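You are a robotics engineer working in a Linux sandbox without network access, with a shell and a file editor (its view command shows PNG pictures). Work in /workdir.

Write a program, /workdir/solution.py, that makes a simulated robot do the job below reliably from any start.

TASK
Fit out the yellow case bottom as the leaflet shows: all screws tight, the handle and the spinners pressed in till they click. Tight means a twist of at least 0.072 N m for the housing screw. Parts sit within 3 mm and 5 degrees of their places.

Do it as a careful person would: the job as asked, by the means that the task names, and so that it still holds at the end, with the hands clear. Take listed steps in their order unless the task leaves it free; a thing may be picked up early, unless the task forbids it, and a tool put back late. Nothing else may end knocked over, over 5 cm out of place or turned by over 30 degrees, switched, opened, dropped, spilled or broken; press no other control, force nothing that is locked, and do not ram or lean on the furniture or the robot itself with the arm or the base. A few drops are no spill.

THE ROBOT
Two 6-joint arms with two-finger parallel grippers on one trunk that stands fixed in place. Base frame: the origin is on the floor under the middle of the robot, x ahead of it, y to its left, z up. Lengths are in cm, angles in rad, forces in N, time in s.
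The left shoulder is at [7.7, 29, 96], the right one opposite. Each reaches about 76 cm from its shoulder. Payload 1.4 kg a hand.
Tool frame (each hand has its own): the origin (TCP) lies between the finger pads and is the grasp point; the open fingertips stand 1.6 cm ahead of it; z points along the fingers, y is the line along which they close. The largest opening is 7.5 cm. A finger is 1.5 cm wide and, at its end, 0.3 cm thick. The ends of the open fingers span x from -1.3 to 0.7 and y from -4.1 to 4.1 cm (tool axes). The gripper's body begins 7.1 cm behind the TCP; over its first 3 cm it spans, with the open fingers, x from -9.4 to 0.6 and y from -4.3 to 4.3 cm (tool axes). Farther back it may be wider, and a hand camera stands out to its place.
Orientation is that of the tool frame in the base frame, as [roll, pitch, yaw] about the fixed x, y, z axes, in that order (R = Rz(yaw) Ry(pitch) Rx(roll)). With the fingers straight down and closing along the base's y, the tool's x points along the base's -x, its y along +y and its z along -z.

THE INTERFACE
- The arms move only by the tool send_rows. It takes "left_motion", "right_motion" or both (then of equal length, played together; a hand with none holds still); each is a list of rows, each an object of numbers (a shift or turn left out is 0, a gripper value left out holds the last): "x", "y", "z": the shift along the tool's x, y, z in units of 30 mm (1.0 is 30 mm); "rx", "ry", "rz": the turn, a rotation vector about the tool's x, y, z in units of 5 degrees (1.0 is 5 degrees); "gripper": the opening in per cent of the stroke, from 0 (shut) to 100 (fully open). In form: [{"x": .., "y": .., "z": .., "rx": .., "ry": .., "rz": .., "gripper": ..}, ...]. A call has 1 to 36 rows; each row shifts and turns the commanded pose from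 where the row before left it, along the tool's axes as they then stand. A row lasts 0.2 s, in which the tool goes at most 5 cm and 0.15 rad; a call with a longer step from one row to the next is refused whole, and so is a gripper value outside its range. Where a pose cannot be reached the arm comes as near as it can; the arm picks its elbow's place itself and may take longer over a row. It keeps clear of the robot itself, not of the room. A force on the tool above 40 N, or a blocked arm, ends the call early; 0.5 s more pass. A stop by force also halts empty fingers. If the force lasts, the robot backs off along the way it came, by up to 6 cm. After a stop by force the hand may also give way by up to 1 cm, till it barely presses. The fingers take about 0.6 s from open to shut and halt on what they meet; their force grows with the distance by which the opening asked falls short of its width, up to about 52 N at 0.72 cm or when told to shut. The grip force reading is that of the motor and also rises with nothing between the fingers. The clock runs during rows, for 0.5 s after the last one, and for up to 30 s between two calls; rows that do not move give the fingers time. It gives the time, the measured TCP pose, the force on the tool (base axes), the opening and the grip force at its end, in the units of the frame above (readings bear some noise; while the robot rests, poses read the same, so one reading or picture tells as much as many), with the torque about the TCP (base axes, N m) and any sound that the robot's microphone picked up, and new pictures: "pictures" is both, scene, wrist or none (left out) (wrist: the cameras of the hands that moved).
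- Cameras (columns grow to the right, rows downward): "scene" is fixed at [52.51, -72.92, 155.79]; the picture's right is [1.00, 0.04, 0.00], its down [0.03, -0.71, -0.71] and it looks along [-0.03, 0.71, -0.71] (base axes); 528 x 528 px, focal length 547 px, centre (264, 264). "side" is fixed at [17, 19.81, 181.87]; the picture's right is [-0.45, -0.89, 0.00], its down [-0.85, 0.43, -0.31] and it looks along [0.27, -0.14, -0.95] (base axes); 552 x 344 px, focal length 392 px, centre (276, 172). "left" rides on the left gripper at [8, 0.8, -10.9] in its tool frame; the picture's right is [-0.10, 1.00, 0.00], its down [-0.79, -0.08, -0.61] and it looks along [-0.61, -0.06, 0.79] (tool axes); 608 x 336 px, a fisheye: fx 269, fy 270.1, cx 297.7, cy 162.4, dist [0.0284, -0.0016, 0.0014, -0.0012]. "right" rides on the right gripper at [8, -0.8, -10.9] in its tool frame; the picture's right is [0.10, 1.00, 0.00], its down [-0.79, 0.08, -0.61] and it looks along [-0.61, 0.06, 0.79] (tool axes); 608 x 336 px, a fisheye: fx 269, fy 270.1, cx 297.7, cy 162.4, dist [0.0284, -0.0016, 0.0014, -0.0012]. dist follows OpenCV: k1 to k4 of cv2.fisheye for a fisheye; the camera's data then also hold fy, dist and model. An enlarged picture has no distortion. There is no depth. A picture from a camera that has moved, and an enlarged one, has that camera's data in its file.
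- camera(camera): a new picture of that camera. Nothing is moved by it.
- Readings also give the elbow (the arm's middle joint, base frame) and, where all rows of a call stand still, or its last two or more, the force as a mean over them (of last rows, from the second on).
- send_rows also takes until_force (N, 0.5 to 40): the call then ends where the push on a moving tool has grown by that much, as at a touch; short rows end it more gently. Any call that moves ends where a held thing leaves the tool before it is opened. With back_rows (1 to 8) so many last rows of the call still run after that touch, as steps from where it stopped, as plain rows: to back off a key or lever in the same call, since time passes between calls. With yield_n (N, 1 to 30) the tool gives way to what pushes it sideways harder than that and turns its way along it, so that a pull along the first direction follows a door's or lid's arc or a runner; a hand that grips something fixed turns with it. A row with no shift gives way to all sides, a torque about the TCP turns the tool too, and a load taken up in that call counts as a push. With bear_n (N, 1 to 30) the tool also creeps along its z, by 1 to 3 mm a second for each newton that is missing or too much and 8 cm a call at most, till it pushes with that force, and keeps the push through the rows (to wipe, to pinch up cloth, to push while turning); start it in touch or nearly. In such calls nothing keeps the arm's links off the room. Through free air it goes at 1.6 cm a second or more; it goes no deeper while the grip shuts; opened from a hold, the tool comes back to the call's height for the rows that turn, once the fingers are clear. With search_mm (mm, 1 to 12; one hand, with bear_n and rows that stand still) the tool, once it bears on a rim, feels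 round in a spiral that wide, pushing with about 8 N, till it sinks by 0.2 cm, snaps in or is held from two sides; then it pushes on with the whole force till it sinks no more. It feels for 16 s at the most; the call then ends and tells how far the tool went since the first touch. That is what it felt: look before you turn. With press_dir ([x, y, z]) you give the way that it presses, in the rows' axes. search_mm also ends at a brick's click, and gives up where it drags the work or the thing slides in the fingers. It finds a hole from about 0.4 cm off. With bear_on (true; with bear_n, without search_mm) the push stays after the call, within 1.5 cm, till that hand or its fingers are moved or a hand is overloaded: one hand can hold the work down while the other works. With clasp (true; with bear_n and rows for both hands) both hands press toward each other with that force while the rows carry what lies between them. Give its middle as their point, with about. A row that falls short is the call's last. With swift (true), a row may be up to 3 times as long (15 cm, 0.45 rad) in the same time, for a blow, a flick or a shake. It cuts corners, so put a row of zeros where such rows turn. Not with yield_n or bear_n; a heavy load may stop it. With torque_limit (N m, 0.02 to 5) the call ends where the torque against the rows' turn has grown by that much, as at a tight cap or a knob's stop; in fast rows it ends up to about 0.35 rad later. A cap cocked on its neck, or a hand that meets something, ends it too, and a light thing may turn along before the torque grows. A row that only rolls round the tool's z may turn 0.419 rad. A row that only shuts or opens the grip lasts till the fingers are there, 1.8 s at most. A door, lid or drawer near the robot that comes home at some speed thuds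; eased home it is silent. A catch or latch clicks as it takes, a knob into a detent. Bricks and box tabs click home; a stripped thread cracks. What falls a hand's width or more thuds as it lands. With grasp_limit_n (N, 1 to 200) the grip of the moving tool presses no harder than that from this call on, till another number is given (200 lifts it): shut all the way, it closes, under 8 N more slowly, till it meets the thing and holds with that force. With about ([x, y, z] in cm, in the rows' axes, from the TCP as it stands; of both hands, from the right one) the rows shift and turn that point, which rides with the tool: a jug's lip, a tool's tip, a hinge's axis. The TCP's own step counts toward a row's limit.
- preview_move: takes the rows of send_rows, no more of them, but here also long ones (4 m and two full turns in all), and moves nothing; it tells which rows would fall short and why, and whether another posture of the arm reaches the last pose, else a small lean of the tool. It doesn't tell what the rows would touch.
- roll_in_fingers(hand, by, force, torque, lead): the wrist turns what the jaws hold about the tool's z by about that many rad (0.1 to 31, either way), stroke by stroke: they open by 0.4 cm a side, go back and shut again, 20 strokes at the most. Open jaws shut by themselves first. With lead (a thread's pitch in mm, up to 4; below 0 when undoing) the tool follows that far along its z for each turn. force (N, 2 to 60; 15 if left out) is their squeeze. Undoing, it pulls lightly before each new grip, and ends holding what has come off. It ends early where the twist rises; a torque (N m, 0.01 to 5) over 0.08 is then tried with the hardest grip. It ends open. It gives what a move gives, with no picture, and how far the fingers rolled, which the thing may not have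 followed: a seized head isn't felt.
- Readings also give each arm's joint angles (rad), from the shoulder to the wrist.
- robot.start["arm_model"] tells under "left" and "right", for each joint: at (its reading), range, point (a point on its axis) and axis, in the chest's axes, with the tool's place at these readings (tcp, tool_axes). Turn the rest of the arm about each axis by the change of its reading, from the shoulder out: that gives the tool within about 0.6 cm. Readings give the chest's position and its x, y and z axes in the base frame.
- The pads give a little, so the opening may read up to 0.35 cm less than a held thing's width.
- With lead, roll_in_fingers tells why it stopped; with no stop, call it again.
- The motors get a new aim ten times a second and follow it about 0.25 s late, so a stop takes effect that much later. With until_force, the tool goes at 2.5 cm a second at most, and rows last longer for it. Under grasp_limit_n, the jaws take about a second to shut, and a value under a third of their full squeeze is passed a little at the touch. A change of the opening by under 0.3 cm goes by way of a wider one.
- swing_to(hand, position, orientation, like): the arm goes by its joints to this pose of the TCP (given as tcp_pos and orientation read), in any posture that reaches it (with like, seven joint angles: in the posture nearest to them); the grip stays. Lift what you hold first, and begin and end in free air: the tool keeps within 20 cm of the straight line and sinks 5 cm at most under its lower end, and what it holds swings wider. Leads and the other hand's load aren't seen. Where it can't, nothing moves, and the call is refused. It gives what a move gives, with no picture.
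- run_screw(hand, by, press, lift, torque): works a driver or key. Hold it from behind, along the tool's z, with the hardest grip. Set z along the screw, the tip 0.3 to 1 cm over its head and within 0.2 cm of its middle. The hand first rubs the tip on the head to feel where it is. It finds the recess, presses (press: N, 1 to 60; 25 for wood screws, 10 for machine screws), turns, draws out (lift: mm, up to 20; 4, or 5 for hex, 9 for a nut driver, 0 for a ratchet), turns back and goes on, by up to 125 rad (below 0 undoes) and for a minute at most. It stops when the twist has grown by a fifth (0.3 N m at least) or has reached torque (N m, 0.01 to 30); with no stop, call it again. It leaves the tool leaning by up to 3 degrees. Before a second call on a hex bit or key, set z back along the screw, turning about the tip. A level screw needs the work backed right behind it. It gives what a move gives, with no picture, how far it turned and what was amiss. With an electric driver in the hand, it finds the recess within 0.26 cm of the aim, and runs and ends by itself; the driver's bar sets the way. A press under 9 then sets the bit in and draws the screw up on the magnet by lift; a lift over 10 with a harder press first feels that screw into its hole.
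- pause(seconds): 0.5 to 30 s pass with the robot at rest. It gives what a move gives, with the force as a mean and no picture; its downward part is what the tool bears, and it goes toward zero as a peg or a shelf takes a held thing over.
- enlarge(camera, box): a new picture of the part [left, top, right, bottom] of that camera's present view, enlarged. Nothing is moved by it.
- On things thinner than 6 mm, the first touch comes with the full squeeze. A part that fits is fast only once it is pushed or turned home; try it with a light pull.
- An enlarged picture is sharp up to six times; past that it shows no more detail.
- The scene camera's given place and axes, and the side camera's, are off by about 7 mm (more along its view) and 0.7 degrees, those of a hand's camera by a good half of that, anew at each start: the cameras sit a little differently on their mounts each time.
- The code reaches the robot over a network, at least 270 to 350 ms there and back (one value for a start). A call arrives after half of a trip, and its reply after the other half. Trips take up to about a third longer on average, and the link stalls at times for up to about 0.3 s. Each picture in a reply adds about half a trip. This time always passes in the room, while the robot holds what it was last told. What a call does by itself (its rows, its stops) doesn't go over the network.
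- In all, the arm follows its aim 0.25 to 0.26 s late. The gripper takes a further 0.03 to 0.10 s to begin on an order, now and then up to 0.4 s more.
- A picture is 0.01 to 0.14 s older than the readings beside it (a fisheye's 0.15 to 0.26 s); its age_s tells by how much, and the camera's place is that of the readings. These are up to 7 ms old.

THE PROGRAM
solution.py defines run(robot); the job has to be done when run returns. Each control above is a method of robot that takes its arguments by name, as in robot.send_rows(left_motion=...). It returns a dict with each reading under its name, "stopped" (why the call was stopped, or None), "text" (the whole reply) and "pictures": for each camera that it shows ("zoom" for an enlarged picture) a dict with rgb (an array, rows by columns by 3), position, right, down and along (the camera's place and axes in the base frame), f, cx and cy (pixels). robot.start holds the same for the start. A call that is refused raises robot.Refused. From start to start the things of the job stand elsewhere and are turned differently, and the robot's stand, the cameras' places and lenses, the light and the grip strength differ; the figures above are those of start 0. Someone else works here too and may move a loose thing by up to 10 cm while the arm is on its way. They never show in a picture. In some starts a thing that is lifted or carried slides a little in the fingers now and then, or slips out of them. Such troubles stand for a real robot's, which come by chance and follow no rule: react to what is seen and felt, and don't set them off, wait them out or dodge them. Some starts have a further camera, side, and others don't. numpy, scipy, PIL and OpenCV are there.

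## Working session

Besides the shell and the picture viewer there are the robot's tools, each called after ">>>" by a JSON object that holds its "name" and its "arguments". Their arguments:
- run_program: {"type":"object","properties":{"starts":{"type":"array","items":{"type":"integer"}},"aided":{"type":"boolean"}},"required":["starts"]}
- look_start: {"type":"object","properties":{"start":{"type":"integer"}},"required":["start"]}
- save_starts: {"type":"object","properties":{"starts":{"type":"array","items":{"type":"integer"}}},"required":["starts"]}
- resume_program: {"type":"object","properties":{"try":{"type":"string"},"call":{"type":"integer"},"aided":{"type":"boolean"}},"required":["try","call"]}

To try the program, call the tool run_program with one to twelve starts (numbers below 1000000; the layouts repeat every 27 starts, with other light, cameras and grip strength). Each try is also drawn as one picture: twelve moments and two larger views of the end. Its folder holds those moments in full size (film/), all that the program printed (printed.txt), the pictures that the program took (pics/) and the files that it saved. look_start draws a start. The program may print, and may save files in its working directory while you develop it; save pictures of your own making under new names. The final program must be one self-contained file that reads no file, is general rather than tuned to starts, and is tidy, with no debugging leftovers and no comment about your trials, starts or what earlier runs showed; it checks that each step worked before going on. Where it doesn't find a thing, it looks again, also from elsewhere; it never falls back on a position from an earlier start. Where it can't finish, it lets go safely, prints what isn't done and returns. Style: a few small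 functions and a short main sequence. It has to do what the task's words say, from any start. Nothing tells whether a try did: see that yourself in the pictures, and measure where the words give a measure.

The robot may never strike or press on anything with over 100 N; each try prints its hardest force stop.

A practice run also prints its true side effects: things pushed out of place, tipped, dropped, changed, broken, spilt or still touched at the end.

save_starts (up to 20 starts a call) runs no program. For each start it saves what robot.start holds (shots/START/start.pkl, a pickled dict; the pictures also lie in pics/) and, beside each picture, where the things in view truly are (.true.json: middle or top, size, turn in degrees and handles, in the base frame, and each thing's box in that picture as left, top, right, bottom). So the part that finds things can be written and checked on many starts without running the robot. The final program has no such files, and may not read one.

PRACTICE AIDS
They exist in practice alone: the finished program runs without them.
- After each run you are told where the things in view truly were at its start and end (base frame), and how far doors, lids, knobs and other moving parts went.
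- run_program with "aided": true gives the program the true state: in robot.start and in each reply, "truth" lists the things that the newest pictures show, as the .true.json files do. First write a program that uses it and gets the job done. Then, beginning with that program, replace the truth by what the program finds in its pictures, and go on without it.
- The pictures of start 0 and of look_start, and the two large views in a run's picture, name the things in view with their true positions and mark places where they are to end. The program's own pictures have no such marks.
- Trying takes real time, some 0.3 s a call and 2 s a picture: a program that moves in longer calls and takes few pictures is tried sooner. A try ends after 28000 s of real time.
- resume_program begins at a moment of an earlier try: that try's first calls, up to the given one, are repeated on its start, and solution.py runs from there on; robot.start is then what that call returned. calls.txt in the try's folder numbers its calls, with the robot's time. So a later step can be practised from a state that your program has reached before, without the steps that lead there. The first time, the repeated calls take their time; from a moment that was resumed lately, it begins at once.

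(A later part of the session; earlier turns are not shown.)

```bash
cd /workdir; cat src/d_arm.py src/e_bench.py
```

```text
# ---------------------------------------------------------------- the arms

class Trouble(Exception):
    """A step didn't work out."""


EASY_POSTURE = np.array([0.0, 0.7, 1.2, 0.7, 1.57, 0.0])
STIFFNESS = np.array([8000, 8000, 8000, 1000, 1000, 1000])  # N cm per rad
FRICTION = np.array([0.007, 0.018, 0.012, 0.009, 0.008, 0.007])  # rad by which a joint trails its aim
SHAKE = np.array([0.007, 0.03, -0.025, -0.012, 0.009, 0.008])
PLAY = np.array([0.12, 0.04, 0.04, 0.04, 0.12, 0.12]) * DEG  # slack that the readings don't show
STRETCHED = 0.55  # elbow angle under which the arm is hard to steer
WIDE = 7.5


class Chain:
    """The joints of one arm, from the robot's own model of it."""

    def __init__(self, start, side):
        model = start["arm_model"][side]
        chest = frame(np.transpose(start["chest axes"]), start["chest position"])
        self.moving = np.flatnonzero(np.ptp(model["range"], axis=1) > 0)
        self.rest, self.limits = np.array(model["at"])[self.moving], np.array(model["range"])[self.moving].T
        self.axes = unit(np.array(model["axis"])[self.moving] @ chest[:3, :3].T)
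        self.points = apply(chest, model["point"])[self.moving]
        self.tool = chest @ frame(np.transpose(model["tool_axes"]), model["tcp"])

    def forward(self, q):
        """Tool poses, Jacobians and joint places for rows of joint angles."""
        T, axes, points = np.tile(np.eye(4), (len(q), 1, 1)), [], []
        for axis, point, angle in zip(self.axes, self.points, (q - self.rest).T):
            axes.append(T[:, :3, :3] @ axis)
            points.append(T[:, :3, :3] @ point + T[:, :3, 3])
            T[:, :3, :3] = T[:, :3, :3] @ Rotation.from_rotvec(np.outer(angle, axis)).as_matrix()
            T[:, :3, 3] = points[-1] - T[:, :3, :3] @ point
        T, axes, points = T @ self.tool, np.stack(axes, axis=1), np.stack(points, axis=1)
        return T, np.concatenate([np.cross(axes, T[:, None, :3, 3] - points), axes], axis=2).transpose(0, 2, 1), points

    def pose(self, q):
        return self.forward(q[None])[0][0]

    def jacobian(self, q):
        return self.forward(q[None])[1][0]

    def within(self, q):
        """Joint angles kept clear of the joints' ends and of a straight elbow."""
        return np.clip(q, np.where(np.arange(6) == 2, STRETCHED - 0.13, self.limits[0] + 0.03), self.limits[1] - 0.03)

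    def inverse(self, targets, seed=EASY_POSTURE, rounds=40, elbow=0.0):
        """Joint angles for many tool poses, with the elbow bent by so much at least, and how far each falls short (cm)."""
        targets, weight = np.reshape(targets, (-1, 4, 4)), np.array([1, 1, 1, 20, 20, 20])
        q, short, change = np.tile(seed, (len(targets), 1)), np.ones(len(targets)), np.ones(len(targets))
        low, high = np.where(np.arange(6) == 2, elbow, self.limits[0]), self.limits[1]
        for _ in range(rounds):
            busy = np.flatnonzero(change > 1e-5)
            if len(busy):
                T, J, _ = self.forward(q[busy])
                turn = Rotation.from_matrix(targets[busy, :3, :3] @ T[:, :3, :3].transpose(0, 2, 1)).as_rotvec()
                miss, Jt = np.c_[targets[busy, :3, 3] - T[:, :3, 3], turn] * weight, J.transpose(0, 2, 1) * weight
                for _ in range(2):
                    step = np.linalg.solve(Jt @ Jt.transpose(0, 2, 1) + 0.3 * np.eye(6), Jt @ miss[..., None])[..., 0]
                    Jt = Jt * np.where(step < 0, q[busy] > low, q[busy] < high)[..., None]
                change[busy], short[busy] = np.abs(step).max(axis=1), np.linalg.norm(miss, axis=1)
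                q[busy] = np.clip(q[busy] + step / np.maximum(change[busy, None] / 0.4, 1), low, high)
        return q, short


def shaken(aims, levels):
    """Aims with a to-and-fro of every joint added, which frees the joints from their friction."""
    return aims + np.outer(levels * (-1.0) ** np.arange(len(levels))[::-1], SHAKE)


class Arm:
    """An arm with its gripper and camera. Poses are true ones: those read, corrected by the measured offsets."""

    def __init__(self, robot, side):
        self.robot, self.side, self.chain = robot, side, Chain(robot.start, side)
        self.offsets, self.mount = np.zeros(6), np.eye(4)
        self.held, self.grip, self.parked, self.clicks = None, np.eye(4), False, 0
        self.read(robot.start)
        self.aim = self.q
        self.lens = inv(self.pose) @ camera_pose(robot.start["pictures"][side])
        self.fisheye = View(robot.start["pictures"][side], np.eye(4))

    def read(self, reply):
        def value(name):
            return np.array(reply[f"{self.side}_{name}"])
        T = frame(Rotation.from_euler("xyz", value("orientation")).as_matrix(), value("tcp_pos"))
        self.q = self.chain.inverse(T, value("joint angles")[self.chain.moving])[0][0]
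        self.width, self.force, self.reply = float(value("width")), value("contact_force"), reply
        self.clicks += sum(line.count("snap") + line.count("click") for line in reply["text"].splitlines() if line.startswith("heard"))

    @property
    def pose(self):
        return self.chain.pose(self.q + self.offsets)

    def aims(self, poses, forces=(0, 0, 0), at=None):
        """Aims for the joints that bring the tool to the poses, there to push with the forces at a point."""
        q = self.chain.inverse(poses, self.q, elbow=STRETCHED)[0]
        T, J, _ = self.chain.forward(q)
        forces = np.atleast_2d(forces) + np.zeros((len(q), 3))
        torques = np.cross(0 * T[:, :3, 3] if at is None else at - T[:, :3, 3], forces)
        return q - self.offsets + (np.c_[forces, torques][:, None] @ J)[:, 0] / STIFFNESS

    def anchor(self, q):
        """Go to an aim by the joints; the robot's commanded pose is then known exactly, whatever it was before."""
        goal, like = self.chain.pose(q), np.zeros(7)
        like[self.chain.moving] = q
        angles = Rotation.from_matrix(goal[:3, :3]).as_euler("xyz")
        try:
            self.read(self.robot.swing_to(hand=self.side, position=goal[:3, 3].tolist(), orientation=angles.tolist(), like=like.tolist()))
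        except self.robot.Refused as refusal:
            raise Trouble(f"the {self.side} arm can't swing: {refusal}")
        self.aim = self.q if self.reply["stopped"] else q

    def swing(self, T):
        self.anchor(self.chain.within(self.chain.inverse(T, elbow=STRETCHED)[0][0] - self.offsets))
        self.play([self.aim] * 3)

    def play(self, aims, opening=None, pace=1.0, **options):
        """Send the joints through the aims, one row each, or more where a step is too long for the pace."""
        path, openings = [self.aim], []
        for aim, width in zip(self.chain.within(aims), np.broadcast_to(opening, len(aims))):
            move = self.chain.jacobian((path[-1] + aim) / 2) @ (aim - path[-1])
            size = max(np.linalg.norm(move[:3]) / 4, np.linalg.norm(move[3:]) / 0.13, np.abs(aim - path[-1]).max() / 0.2)
            path += list(np.linspace(path[-1], aim, int(size / pace) + 2)[1:])
            openings += [width] * (int(size / pace) + 1)
        poses, rows = self.chain.forward(np.array(path))[0], []
        for step, width in zip(inv(poses[:-1]) @ poses[1:], openings):
            values = np.r_[step[:3, 3] / 3, Rotation.from_matrix(step[:3, :3]).as_rotvec() / (5 * DEG)]
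            rows.append(dict(zip(("x", "y", "z", "rx", "ry", "rz"), values.round(6).tolist())))
            if width is not None:
                rows[-1]["gripper"] = float(np.clip(width / WIDE, 0, 1) * 100)
        self.aim, self.parked = path[-1], False
        for first in range(0, len(rows), 36):
            self.read(self.robot.send_rows(**{f"{self.side}_motion": rows[first:first + 36]}, **options))
            if self.reply["stopped"]:
                self.aim = self.q
                raise Trouble(self.reply["stopped"])
            if any("out of reach" in key for key in self.reply):
                log('   SHORT', [(k, v) for k, v in self.reply.items() if 'reach' in k], self.q, path[-1])  #L
                self.anchor(self.chain.within(self.q))
                raise Trouble(f"the {self.side} arm fell short")

    def glide(self, T):
        """Go to T, shaking the joints less and less so that they end in the middle of their friction."""
        count = int(np.linalg.norm(gap(self.pose, T)[:3]) / 0.6)
        aims = self.aims(np.array([*between(self.pose, T, count + 1)] + [T] * 10))
        self.play(shaken(aims, np.r_[[1.6] * count, np.linspace(2, 0.5, 10), 0]))
        bound = np.array([0.35] * 3 + [0.01] * 3)
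        self.aim = self.aims(nudged(T, 0.4 * np.clip(gap(T, self.pose), -bound, bound)))[0]
        log('    glide', gap(T, self.pose) * [1, 1, 1, 57, 57, 57], 'q2 %.2f' % self.q[2], 'F', self.force)  #L

    def settle(self, T, within, weights=np.eye(3), tries=4):
        """Come to rest at T in free air, as exactly as the readings tell."""
        for _ in range(tries):
            self.glide(T)
            if np.linalg.norm(weights @ gap(self.pose, T)[:3]) < within:
                return

    def leading(self, poses, forces=(0, 0, 0), at=None):
        """Aims that draw the tool from the first pose through the others, running ahead by the joints' friction."""
        leads = [0 * FRICTION]
        for step in np.diff(self.aims(poses), axis=0):
            leads.append(np.clip(leads[-1] + 12 * step, -FRICTION, FRICTION))
        return self.aims(poses, forces, at) + [leads[1], *leads[1:]]

    def lift(self, height):
        """Go straight up."""
        T = raised(self.pose, height)
        aims = self.leading(np.array([self.pose, *between(self.pose, T, 2 + int(height / 0.7))]))
        self.play([*aims, aims[-1], self.aims(T)[0]], pace=0.5)
        log('    lift', gap(T, self.pose) * [1, 1, 1, 57, 57, 57], 'F', self.force, 'w', self.width)  #L

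    def fall_line(self):
        """The tool's motion per cm of sinking when the shoulder alone turns, and that turn."""
        rates = self.chain.jacobian(self.q)[:3, 1]
        return rates / -rates[2], np.eye(6)[1] / -rates[2]

    def lower(self, height):
        """Come down to a height, or to a light touch, by the shoulder alone, which keeps the tool on a known line."""
        turn = self.fall_line()[1]
        aim = self.aims(self.pose)[0] + np.sign(turn) * 0.7 * FRICTION
        for _ in range(4):
            left = self.pose[2, 3] - height
            if left > 0.1:
                self.play(np.linspace(aim, aim + 0.8 * left * turn, 3))
                aim = self.aim
                log('    lower: left %.2f -> %.2f' % (left, self.pose[2, 3] - height), 'F', self.force)  #L

    def bear(self, T, forces, at, level=1.0, **options):
        """Stay at T and push with one force after the other, shaking the joints."""
        aims = self.aims(np.array([T] * len(forces)), forces, at)
        self.play(shaken(aims, level * np.minimum(1, np.arange(len(aims))[::-1] / 3)), **options)
        log('    bear', forces[-1], gap(T, self.pose) * [1, 1, 1, 57, 57, 57], 'F', self.force, 'w', self.width)  #L

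    def set_fingers(self, opening, force=200):
        self.play([self.aims(self.pose)[0]] * 2, opening, grasp_limit_n=force)

    def picture(self, point=None, radius=None):
        """The hand camera's whole picture, or one enlarged round a point, and the camera's true pose."""
        if point is None:
            picture = self.robot.camera(camera=self.side)["pictures"][self.side]
        else:
            local = apply(inv(self.pose @ self.mount @ self.lens), point)
            size = self.fisheye.size
            half = np.clip(self.fisheye.focal[0] * np.arctan(radius / np.linalg.norm(local)), 45, size[1] / 2 - 1)
            centre = np.clip(self.fisheye.project(local), half, size - half - 1)
            corners = np.r_[centre - half, centre + half].astype(int).tolist()
            picture = self.robot.enlarge(camera=self.side, box=corners)["pictures"]["zoom"]
        read, crept = self.chain.pose(self.q), np.array(picture["position"]) - apply(self.chain.pose(self.q), self.lens[:3, 3])
        self.q = self.chain.inverse(nudged(read, np.r_[crept, 0, 0, 0]), self.q)[0][0]
        return picture, self.pose @ self.mount @ inv(self.chain.pose(self.q)) @ camera_pose(picture)


# ---------------------------------------------------------------- the bench and what is on it

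CAMERA = np.array([8, 0, -10.9])


class Thing:
    """A thing with its pose T, the thing that it sits on or in (None: the table or a hand), and its due pose there."""

    def __init__(self, name, shape, T, base=None):
        self.name, self.shape, self.T, self.base = name, shape, T, base
        self.local, self.fitted = inv(base.T) @ T if base else None, False


def hand_points(width):
    """Points on the skin of a gripper, in its tool frame; the fingers' ends come first."""
    ends = [(x, k * (width / 2 + y), z) for k in (-1, 1) for z, thick in ((1.6, 0.25), (0.7, 0.4), (-0.2, 0.55), (-1, 0.7))
            for x in np.linspace(0.6, -0.6 - 0.85 * (1.6 - z), 3) for y in (0, thick)]
    blades = [(x, k * (width / 2 + y), z) for k in (-1, 1) for z, thick in ((-2.5, 1.3), (-4, 1.9), (-5.3, 2.4))
              for x in np.linspace(0.6, -0.6 - 0.85 * (1.6 - z), 3) for y in (0, thick)]
    body = box((0.6, -4.4, -9.4), (-4.5, -1.5, 1.5, 4.5), (-5.5, -10, -16))
    camera = CAMERA + box((-1.4, 1.4), (-2.1, 0, 2.1), (-2.6, 0.2)) @ pose(turn=(0, -0.66, 0))[:3, :3].T
    return np.array(ends), np.vstack([blades, body, camera])


class Bench:
    """Both arms and all that is known of the things on the table."""

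    def __init__(self, robot):
        self.robot, self.things, self.table = robot, [], 74.0
        self.arms = self.left, self.right = Arm(robot, "left"), Arm(robot, "right")

    def add(self, name, shape, T, base=None):
        self.things.append(Thing(name, shape, T, base))
        return self.things[-1]

    def named(self, name):
        return [thing for thing in self.things if thing.name == name]

    def bearers(self, thing):
        """The thing and all that it sits on, the lowest first."""
        return self.bearers(thing.base) + [thing] if thing else []

    def riders(self, thing):
        direct = [other for other in self.things if other.base is thing]
        return direct + [rider for other in direct for rider in self.riders(other)]

    def put(self, thing, T):
        """Note a new pose of a thing; what sits on it goes along."""
        change = T @ inv(thing.T)
        for other in [thing] + self.riders(thing):
            other.T = change @ other.T

    def upright(self, thing):
        return flat(*thing.T[:2, 3], self.table, yaw_of(thing.T))

    def clearance(self, points, without=()):
        """Least distance of each set of points from the table and the things."""
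        least = points[..., 2] - self.table
        for thing in self.things:
            if thing not in without:
                local, shape = apply(inv(thing.T), points), thing.shape
                near = np.all((local > shape.low - 4) & (local < shape.high + 4), axis=-1)
                beyond = np.maximum(shape.boxes[:, 0] - local[near, None], local[near, None] - shape.boxes[:, 1])
                distance = np.linalg.norm(np.maximum(beyond, 0), axis=2) + np.minimum(beyond.max(axis=2), 0)
                least[near] = np.minimum(least[near], distance.min(axis=1))
        return least.min(axis=-1)

    # ---- moving about

    def room(self, arm, poses):
        """Clearance of the hand and what it holds at each of the poses."""
        points = np.vstack(hand_points(arm.width))
        if arm.held:
            points = np.vstack([points, apply(arm.grip, arm.held.shape.points[::7])])
        return self.clearance(placed(poses, points), [arm.held])

    def park(self, arm):
        if not arm.parked:
            side = 1 if arm is self.left else -1
            self.travel(arm, raised(arm.pose, 4), make_way=False)
            self.travel(arm, hand((26, side * 42, 101), side * 0.5, 0), make_way=False)
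            arm.swing(hand((26, side * 42, 101), side * 0.5, 0))
            arm.parked = True

    def travel(self, arm, T, opening=None, make_way=True):
        """Go to T, up and over whatever is in the way, with the other arm stood aside."""
        if make_way:
            self.park(self.right if arm is self.left else self.left)
        here, aim = arm.pose, arm.aims(T)[0]
        needed = min(2.0, *(self.room(arm, np.array([here, T])) - 0.1))
        for top in min(here[2, 3], T[2, 3]) + np.arange(0, 30, 1.5):
            ends = [raised(end, max(0, top - end[2, 3])) for end in (here, T)]
            up, down = arm.aims(between(here, ends[0], 2)), arm.aims(between(T, ends[1], 2))[::-1]
            room = self.room(arm, arm.chain.forward(np.linspace(up[-1], down[0], 30) + arm.offsets)[0])
            if room.min() > needed and (room[3:-3].min() > 2.0 or np.linalg.norm(gap(here, T)[:2]) < 3):
                break
        aims = [*up] * int(ends[0][2, 3] > here[2, 3]) + [*down] * int(ends[1][2, 3] > T[2, 3]) + [aim] * 3
        arm.play(aims, opening, pace=0.6 if arm.held else 0.9)

    def viewpoint(self, arm, point, distance, turn=0.0, least_tilt=0):
        """The steepest pose in reach from which the hand camera sees a point just clear of the fingers."""
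        outward = point - arm.chain.points[0]
        heading, sight = np.arctan2(outward[1], outward[0]) + turn, arm.lens[:3, 3] + distance * unit(np.array([-0.45, 0, 1]))
        poses = np.array([hand(point, heading, tilt * DEG) @ pose(-sight) for tilt in range(least_tilt, 65, 5)])
        short = arm.chain.inverse(poses, elbow=STRETCHED)[1]
        return poses[np.argmin(short + (self.room(arm, poses) < 3) * 5 + 0.01 * np.arange(len(poses)))]

    # ---- looking

    def look(self, arm, point=None, radius=None):
        picture, camera = arm.picture(point, radius)
        if arm.held:
            arm.held.T = arm.pose @ arm.grip
        view = View(picture, camera)
        view.gripper = gripper(arm.pose, arm.width)
        return view

    def measure(self, view, thing, prior, spread, enough=0.7, shape=None):
        """Fit a thing in a view, where the gripper and the other things may hide parts of it."""
        change, riders = prior @ inv(thing.T), self.riders(thing)
        view.others = view.gripper + [(other.shape, change @ other.T if other in riders else other.T) for other in self.things
                                      if other is not thing and not (shape and other in riders)]
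        return best_fit([view], shape or thing.shape, prior, spread, enough)


def placed(poses, points):
    return points @ poses[:, :3, :3].transpose(0, 2, 1) + poses[:, None, :3, 3]


def find_case(bench):
    """Roughly place the case from the room's cameras, with the arms out of the way if need be."""
    pictures = [bench.robot.start["pictures"]["scene"]]
    for _ in range(3):
        for picture in pictures:
            view = View(picture, camera_pose(picture))
            for guess in scan(view, CASE, flat(z=bench.table), (55, 0), 35, 2):
                T, match, _ = fit([view], CASE, guess, loose(2, 6, 1.5, 1))
                if match > 0.5:
                    return bench.add("case", CASE, flat(*T[:2, 3], bench.table, yaw_of(T) % np.pi - np.pi))
        for arm in bench.arms:
            bench.park(arm)
        pictures = [bench.robot.camera(camera=name)["pictures"][name] for name in ("scene", "left", "right")]
    raise Trouble("the case is not to be seen")


def measure_mount(arm, views):
    """Where the camera really sits on the hand, from the fingers in its pictures."""
    shapes = gripper(np.eye(4), arm.width)
    for view in views:
        view.others = shapes[2:]
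    arm.mount = inv(best_fit(views, joined(shapes[:2]), np.eye(4), seen_from(arm.lens[:3, 3], np.eye(4), 0.4, 0.4), 0.6)[0])


def solve_offsets(bench, case, sightings):
    """Joint offsets of both arms and the pose of the case that agree best with all sightings of it."""
    start = np.r_[case.T[:3, 3], yaw_of(case.T)]

    def misses(x):
        out = [x[:12] / (1.5 * DEG), (x[12:] - start) / (2, 2, 1, 2 * DEG)]
        for arm, q, seen, whiten in sightings:
            offsets = x[:6] if arm is bench.left else x[6:12]
            out.append(whiten @ gap(arm.chain.pose(q + offsets) @ seen, flat(*x[12:])))
        return np.concatenate(out)
    x = least_squares(misses, np.r_[bench.left.offsets, bench.right.offsets, start], loss="soft_l1", f_scale=2, x_scale="jac").x
    bench.left.offsets, bench.right.offsets, bench.table, case.T = x[:6], x[6:12], x[14], flat(*x[12:])


def calibrate(bench, case):
    """Each hand camera looks at the case from several sides, to learn how far the readings are off."""
    sightings = []
    for arm, end in ((bench.left, -1), (bench.right, 1)):
        tour = [((end * 4, 0), 34, 0, 0), ((end * 9, -4), 24, 0.5, 0), ((end * 9, 3), 24, -0.5, 10),
                ((0, 0), 24, 0, 35), ((end * 6, -3), 22, end * 0.9, 20), ((-end * 4, -2), 24, -end * 0.3, 20)]
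        for stop, (spot, distance, turn, tilt) in enumerate(tour):
            goal, first = bench.viewpoint(arm, apply(case.T, (*spot, DECK)), distance, turn, tilt), stop == 0
            if first:
                bench.park(bench.right if arm is bench.left else bench.left)
                arm.swing(goal)
            else:
                bench.travel(arm, goal)
            picture, camera = arm.picture()
            if first:
                measure_mount(arm, [View(picture, inv(arm.pose @ arm.mount) @ camera)])
                camera = arm.pose @ arm.mount @ inv(arm.chain.pose(arm.q)) @ camera_pose(picture)
            view = View(picture, camera, gripper(arm.pose, arm.width))
            T, match, covariance = best_fit([view], CASE, case.T, seen_from(view.eye, case.T, *((1.5, 3) if first else (0.6, 1))), 0.66, 10)
            if match > 0.6:
                slack = arm.chain.jacobian(arm.q) * PLAY
                slack[:3] += np.cross(slack[3:].T, T[:3, 3] - arm.pose[:3, 3]).T
                noise = 4 * covariance + slack @ slack.T + loose(0.03, 0.05) ** 2
                sightings.append((arm, arm.q, inv(arm.pose) @ T, inv(np.linalg.cholesky(noise))))
                solve_offsets(bench, case, sightings)
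        if sum(sighting[0] is arm for sighting in sightings) < 3:
            raise Trouble(f"the {arm.side} hand's camera doesn't make out the case")


def spot(bench, view, shape, middle, radius, wanted, without=(), rest=None):
    """Up to so many poses at which a view shows a shape lying on the table, other than where known things are."""
    view.others = view.gripper + [(thing.shape, thing.T) for thing in bench.things if thing not in without]
    guesses = scan(view, shape, flat(z=bench.table) if rest is None else rest, middle, radius, 3 + 3 * wanted)
    fits, found = [fit([view], shape, guess, loose(1, 8, 0.3, 0.5)) for guess in guesses], []
    for T, match, _ in sorted(fits, key=lambda result: -result[1]):
        if len(found) < wanted and match > 0.72 and view.share_shown(shape, T) > 0.75:
            found.append(T)
            view.others.append((shape, T))
    return found


STOCK = {"housing": (HOUSING, 4, None, None, []), "handle": (HANDLE, 1, None, None, []),
         "screw rack": (SCREW_RACK, 1, "screw", SCREW, SCREW_SLOTS), "bush rack": (BUSH_RACK, 1, "bush", BUSH, BUSH_SLOTS),
         "spinner rack": (SPINNER_RACK, 1, "spinner", SPINNER, SPINNER_SLOTS), "screwdriver": (DRIVER, 1, None, None, [])}


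def survey(bench):
    """Look over the table, from place to place, till all the things are found."""
    def missing():
        return {name: entry[1] - len(bench.named(name)) for name, entry in STOCK.items() if entry[1] > len(bench.named(name))}
    for x, y in ((44, -28), (60, -32), (45, 28), (63, 33), (70, 42), (50, 45), (42, 5), (44, -42), (68, -42), (72, 25), (66, -20)):
        arm, middle = bench.left if y > 0 else bench.right, np.array([x, y, bench.table])
        if set(missing()) - {"screwdriver"}:
            bench.travel(arm, bench.viewpoint(arm, middle, 34), WIDE)
            view = bench.look(arm)
            for name, wanted in missing().items():
                shape, _, part, part_shape, slots = STOCK[name]
                for T in spot(bench, view, joined([(shape, np.eye(4))] + [(part_shape, slot) for slot in slots]), middle, 28, wanted):
                    thing = bench.add(name, shape, T)
                    for slot in slots:
                        bench.add(part, part_shape, T @ slot, thing)
                    bench.put(thing, bench.upright(thing))
                    log('found', name, T[:3, 3], yaw_of(T) / DEG)  #L
    if set(missing()) - {"screwdriver"}:
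        raise Trouble(f"not found on the table: {missing()}")
```

```bash
cd /workdir; cat src/f_plan.py src/g_act.py
```

```text
# ---------------------------------------------------------------- planning how a part gets to its place

class Hold:
    """A way to hold a part: where the pads meet it, how far the fingers reach below that, their heading and gap."""

    def __init__(self, point, drop, heading, width, cost=0.0):
        self.point, self.drop, self.heading, self.width, self.cost = np.array(point), drop, heading * DEG, width, cost
        self.opening = min(WIDE, width + (1.5 if width > 1 else 0.8))

    def tool(self, tilt):
        """The tool's pose in the part's axes."""
        back = self.drop * np.tan(tilt)
        ahead = (min(self.drop / np.tan(tilt + 1e-6), 1.2 / np.cos(tilt) - back) - back) / 2
        return flat(*self.point, self.heading) @ hand((-ahead, 0, -self.drop), 0, tilt) @ pose((-0.6, 0, -1.6))


class Spot:
    """A place for a part: its pose in the axes of the thing that bears it, and how deep it goes in there."""

    def __init__(self, base, local, depth=0.0):
        self.base, self.local, self.depth = base, local, depth

    @property
    def T(self):
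        return self.local if self.base is None else self.base.T @ self.local


HOLDS = {"housing": [Hold((BORE_X, 0, 1.6), 0.75, k * 90, 4.5) for k in (-1, 1)] + [Hold((1.2, 0, 1.5), 0.7, k, 5.6, 0.3) for k in (0, 180)]
         + [Hold((BORE_X, -k * 1.7, 1.8), 0.6, k * 90, 4.5, 0.4) for k in (-1, 1)],
         "handle": [Hold((x, 0, 2.8), 1.0, 0, 2.4, -0.1 * x) for x in (0, -1.5, -3)],
         "screw": [Hold((0, 0, 0.2), 0.3, 0, 0.9)],
         "bush": [Hold((0, 0, 0.2), 0.4, 0, 2.6)],
         "spinner": [Hold((1.6, 0, 3.6), 2.0, k, 5.0) for k in (-90, 90)] + [Hold((1.0, 0, 3.8), 1.5, k, 4.3) for k in (0, 180)]}
LIKE_TURNS = {"housing": 1, "handle": 2, "screw": 18, "bush": 18, "spinner": 1}
TILTS = np.arange(0, 58, 3) * DEG


def strain(bench, arm, poses, rise, opening, without):
    """How awkward it is for an arm to rise from each tool pose; infinite where that is out of reach or too near anything."""
    outward = poses[:, :2, 3] - arm.chain.points[0][:2]
    askew = 1 - np.sum(unit(outward) * np.c_[poses[:, 1, 1], -poses[:, 0, 1]], axis=1)
    wrist = np.linalg.norm(outward - 17 * poses[:, :2, 2], axis=1)
    costs, index = np.full(len(poses), np.inf), np.flatnonzero((askew < 1.4) & (wrist < 60))
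    q, short = arm.chain.inverse(np.r_[poses[index], raised(poses[index], rise)], rounds=12, elbow=STRETCHED)
    q, short = q.reshape(2, -1, 6), short.reshape(2, -1).max(axis=0)
    margin, elbow = np.minimum(q - arm.chain.limits[0], arm.chain.limits[1] - q).min(axis=(0, 2)), q[..., 2].min(axis=0)
    ok = (short < 0.02) & (margin > 0.12) & (elbow > STRETCHED + 0.05)
    if ok.any():
        index = index[ok]
        ends, body = (bench.clearance(placed(poses[index], points), without) for points in hand_points(opening))
        cost = (np.arccos(-0.999999 * poses[index, 2, 2]) / 0.9) ** 4 + 0.18 / (elbow[ok] - 0.5) + 0.03 / margin[ok] + 0.1 * askew[index]
        costs[index] = np.where((ends > 0.02) & (body > 0.4), cost + 0.3 * (ends < 0.1) + 0.3 / np.maximum(body, 0.1) ** 2, np.inf)
    return costs


def reaches(bench, name, T, rise, without):
    """For each arm, hold and tilt: the least strain of having a part at T, and the like pose of the part that gives it."""
    turns = [T @ flat(yaw=2 * np.pi * k / LIKE_TURNS[name]) for k in range(LIKE_TURNS[name])]
    table = {}
    for hold in HOLDS[name]:
        poses = np.array([turn @ tool for tool in map(hold.tool, TILTS) for turn in turns])
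        focus = apply(T, hold.point) - hold.drop * UP
        lines = focus + unit(placed(poses, CAMERA[None]) - focus) * np.arange(0.8, 6, 0.5)[:, None]
        hidden = bench.clearance(lines, without) < 0.2
        for arm in bench.arms:
            costs = (strain(bench, arm, poses, rise, hold.opening, without) + hidden).reshape(len(TILTS), -1) + hold.cost
            table.update({(arm, hold, k): (row.min(), turns[row.argmin()]) for k, row in enumerate(costs) if row.min() < np.inf})
    return table


def hop_cost(start, end):
    """The cheapest way to carry a part between two poses in one grasp, given their tables of reaches."""
    return min(((1 + start[way][0] + end[way][0], way) for way in start if way in end), key=lambda pair: pair[0], default=(np.inf, None))


def plan(bench, parts, goal, stands):
    """The first hop of the cheapest way for one of the parts to the goal: part, arm, hold, tilt, spot, and both poses."""
    name, spots = parts[0].name, [goal] + stands
    parts = [part for part in parts if bench.bearers(part)[0].name == "case"][:1] or parts
    tables = [reaches(bench, name, spot.T, goal.depth + 1, parts if len(parts) == 1 else []) for spot in spots]
    links = np.array([[hop_cost(start, end)[0] for end in tables] for start in tables])
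    onward = np.r_[0, np.full(len(stands), np.inf)]
    for _ in range(4):
        onward = np.minimum(onward, (links + onward).min(axis=1))
    best = (np.inf,)
    for part in parts:
        start = reaches(bench, name, part.T, goal.depth + 1, [part])
        for spot, table, rest in zip(spots, tables, onward):
            cost, way = hop_cost(start, table)
            if cost + rest < best[0]:
                best = (cost + rest, part, way, start[way][1], spot, table[way][1])
    if best[0] == np.inf:
        raise Trouble(f"no way to bring a {name} to its place")
    _, part, (arm, hold, k), start, spot, end = best
    part.local = part.local @ inv(part.T) @ start if part.base else None
    part.T = start
    log('plan', name, part.T[:3, 3], '->', end[:3, 3], 'goal' if spot is goal else 'stand', arm.side, 'tilt', TILTS[k] / DEG,  #L
        'headings', wrap(yaw_of(start) + hold.heading) / DEG, wrap(yaw_of(end) + hold.heading) / DEG, 'cost %.2f' % best[0])  #L
    return part, arm, hold, TILTS[k], spot, inv(spot.T) @ end


# ---------------------------------------------------------------- picking and placing

SQUEEZE = {"housing": 40, "handle": 50, "screw": 30, "bush": 40, "spinner": 50}
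AIM = {"housing": 0.1, "handle": 0.08, "screw": 0.06, "bush": 0.07, "spinner": 0.07}


class Astray(Trouble):
    """A thing isn't where it was thought to be."""

    def __init__(self, thing):
        super().__init__(f"the {thing.name} isn't where it was")
        self.thing = thing


def slack(thing, again):
    """How far a thing may be from where it is expected, once what it sits on has been measured."""
    if thing.base is None:
        return loose(0.2, 0.6, 0.12, 0.25) if again else loose(0.5, 1.5 if thing.name == "case" else 3, 0.3, 0.4)
    if thing.name == "screw" and thing.base.name == "housing":
        return loose(0.04, 1, 0.2, 0.3 if thing.fitted else 3)
    if thing.fitted:
        return loose(0.12, 1.5, 0.03, 0.3)
    return loose(0.3, 3, 0.03, 0.3) if thing.base.name == "case" else loose(0.12, 3, 0.1, 1 + (thing.name == "spinner"))


def sight(bench, arm, thing, point, again=False):
    """Measure afresh where a thing is, and all that it sits on, in pictures round a point."""
    root, *upper = bench.bearers(thing)
    view = bench.look(arm, point, 7)
    whole = joined([(other.shape, inv(root.T) @ other.T) for other in [root] + bench.riders(root)]) if "rack" in root.name else None
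    T, match, _ = bench.measure(view, root, root.T if again else bench.upright(root), slack(root, again), 0.65 if root.name == "case" else 0.75, whole)
    if match < 0.45:
        raise Astray(root)
    bench.put(root, T)
    for other in upper:
        if other.name == "screw":
            view = bench.look(arm, point, 4)
        T, match, _ = bench.measure(view, other, other.base.T @ other.local, slack(other, again), 0.6)
        if match > (0.45 if other.name == "housing" else 0.25):
            bench.put(other, T)
        elif not other.fitted:
            raise Astray(other)
    return view


def sight_held(bench, arm, view=None):
    """Measure how the held part lies between the pads."""
    part, small = arm.held, arm.held.name == "screw"
    if small or view is None:
        middle = apply(arm.pose @ arm.grip, (part.shape.low + part.shape.high) / 2)
        view = bench.look(arm, middle, max(3.5, 0.8 * np.max(part.shape.high - part.shape.low)))
    view.gripper = gripper(arm.pose, arm.width + 0.15)
    turns, axes, T = np.array([6, 4, 6] if small else [1, 3, 1]) * DEG, np.kron(np.eye(2), arm.pose[:3, :3]), arm.pose @ arm.grip
    found = bench.measure(view, part, T, axes @ np.diag([0.13, 0.08, 0.13, *turns]), 0.6)
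    if found[1] < (0.4 if part.name in ("screw", "bush") else 0.55):
        slid = min(0.7, part.shape.high[2] / 4)
        found = max(found, bench.measure(view, part, raised(T, -slid), axes @ np.diag([slid, 0.08, slid, *turns * (1, 3, 1)]), 0.62),
                    key=lambda result: result[1])
    log('    held', part.name, 'change', gap(T, found[0]) * [1, 1, 1, 57, 57, 57], 'w', arm.width)  #L
    if found[1] > 0.3:
        part.T, arm.grip = found[0], inv(arm.pose) @ found[0]


def headroom(part, hold):
    """How far the hand has to rise for its fingers to clear a part that it has let go."""
    return part.shape.high[2] - hold.point[2] + hold.drop + 1


def peck(arm, T, within, beyond, weights=np.eye(2)):
    """From just above, come down on T and so much beyond, if nothing is in the way."""
    line = arm.fall_line()[0]
    arm.settle(nudged(T, np.r_[-0.9 * line, 0, 0, 0]), within, weights @ np.c_[np.eye(2), line[:2]])
    arm.lower(T[2, 3] - beyond)


def pick(bench, arm, part, hold, tilt):
    def grasp():
        return part.T @ hold.tool(tilt)
    bench.travel(arm, raised(grasp(), headroom(part, hold) + 1.5), hold.opening + 1)
    sight(bench, arm, part, apply(part.T, hold.point))
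    arm.glide(raised(grasp(), max(1.3, headroom(part, hold) - 1)))
    sight(bench, arm, part, apply(part.T, hold.point), again=True)
    peck(arm, grasp(), AIM[part.name], 0, np.diag([0.4, 1]) @ (part.T @ flat(yaw=hold.heading))[:2, :2].T)
    log('   at part', gap(grasp(), arm.pose) * [1, 1, 1, 57, 57, 57])  #L
    arm.set_fingers(0, 7)
    arm.set_fingers(0, SQUEEZE[part.name])
    log('   closed', arm.width, gap(grasp(), arm.pose) * [1, 1, 1, 57, 57, 57], arm.reply[arm.side + '_grip_force'])  #L
    if abs(arm.width - hold.width + 0.1) > 0.35:
        arm.set_fingers(hold.opening)
        raise Trouble(f"the {part.name} isn't between the fingers")
    middle = apply(inv(arm.pose) @ part.T, hold.point)
    arm.held, arm.grip, part.base = part, pose((0, -middle[1], 0)) @ inv(arm.pose) @ part.T, None
    arm.lift(2.5)
    sight_held(bench, arm)


def enter(bench, arm, spot, turn):
    """Start the held part into a spot; gives the tool pose that seats it."""
    def seat():
        return spot.T @ turn @ inv(arm.grip)

    def entered():
        log('   entered?', gap(seat(), arm.pose) * [1, 1, 1, 57, 57, 57], 'depth', spot.depth)  #L
        return not spot.depth or arm.pose[2, 3] < seat()[2, 3] + spot.depth - 0.22
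    bench.travel(arm, raised(seat(), spot.depth + 3))
    arm.clicks = 0
    sight_held(bench, arm, sight(bench, arm, spot.base, spot.T[:3, 3]) if spot.base else None)
    for _ in range(6):
        if spot.depth:
            arm.glide(raised(seat(), spot.depth + 1.1))
            sight_held(bench, arm, sight(bench, arm, spot.base, spot.T[:3, 3], again=True))
        peck(arm, raised(seat(), spot.depth), AIM[arm.held.name] if spot.depth else 0.3, 0.4)
        if not entered():
            arm.bear(arm.pose, [(0, 0, -2.5)] * 6, spot.T[:3, 3], 0.7)
        if entered():
            return seat()
        arm.lift(0.8)
    raise Trouble(f"the {arm.held.name} doesn't go in")


def press(arm, seat, at, most):
    """Push toward the seat, harder whenever that brings nothing, up to so many newtons or till it clicks."""
    force = 3
    for _ in range(14):
        before = arm.pose[2, 3]
        arm.bear(raised(seat, before - seat[2, 3] - 0.2), [(0, 0, -force)] * 5, at, 0.7)
        log('   press %.0f N: over seat %.2f' % (force, arm.pose[2, 3] - seat[2, 3]), 'clicks', arm.clicks)  #L
        if before - arm.pose[2, 3] < 0.15:
            if force >= most or arm.clicks:
                break
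            force = min(most, force + 4)
    arm.bear(arm.pose, [(0, 0, -1)] * 5, at, 0.8)


def release(arm, spot, turn, hold):
    part, T = arm.held, spot.T @ turn
    if not spot.depth:
        off = inv(T) @ arm.pose @ arm.grip
        T = T @ flat(*off[:2, 3], 0, yaw_of(off))
    arm.held, part.T, part.base, part.local = None, T, spot.base, inv(spot.base.T) @ T if spot.base else None
    arm.set_fingers(hold.opening)
    arm.lift(headroom(part, hold))
```

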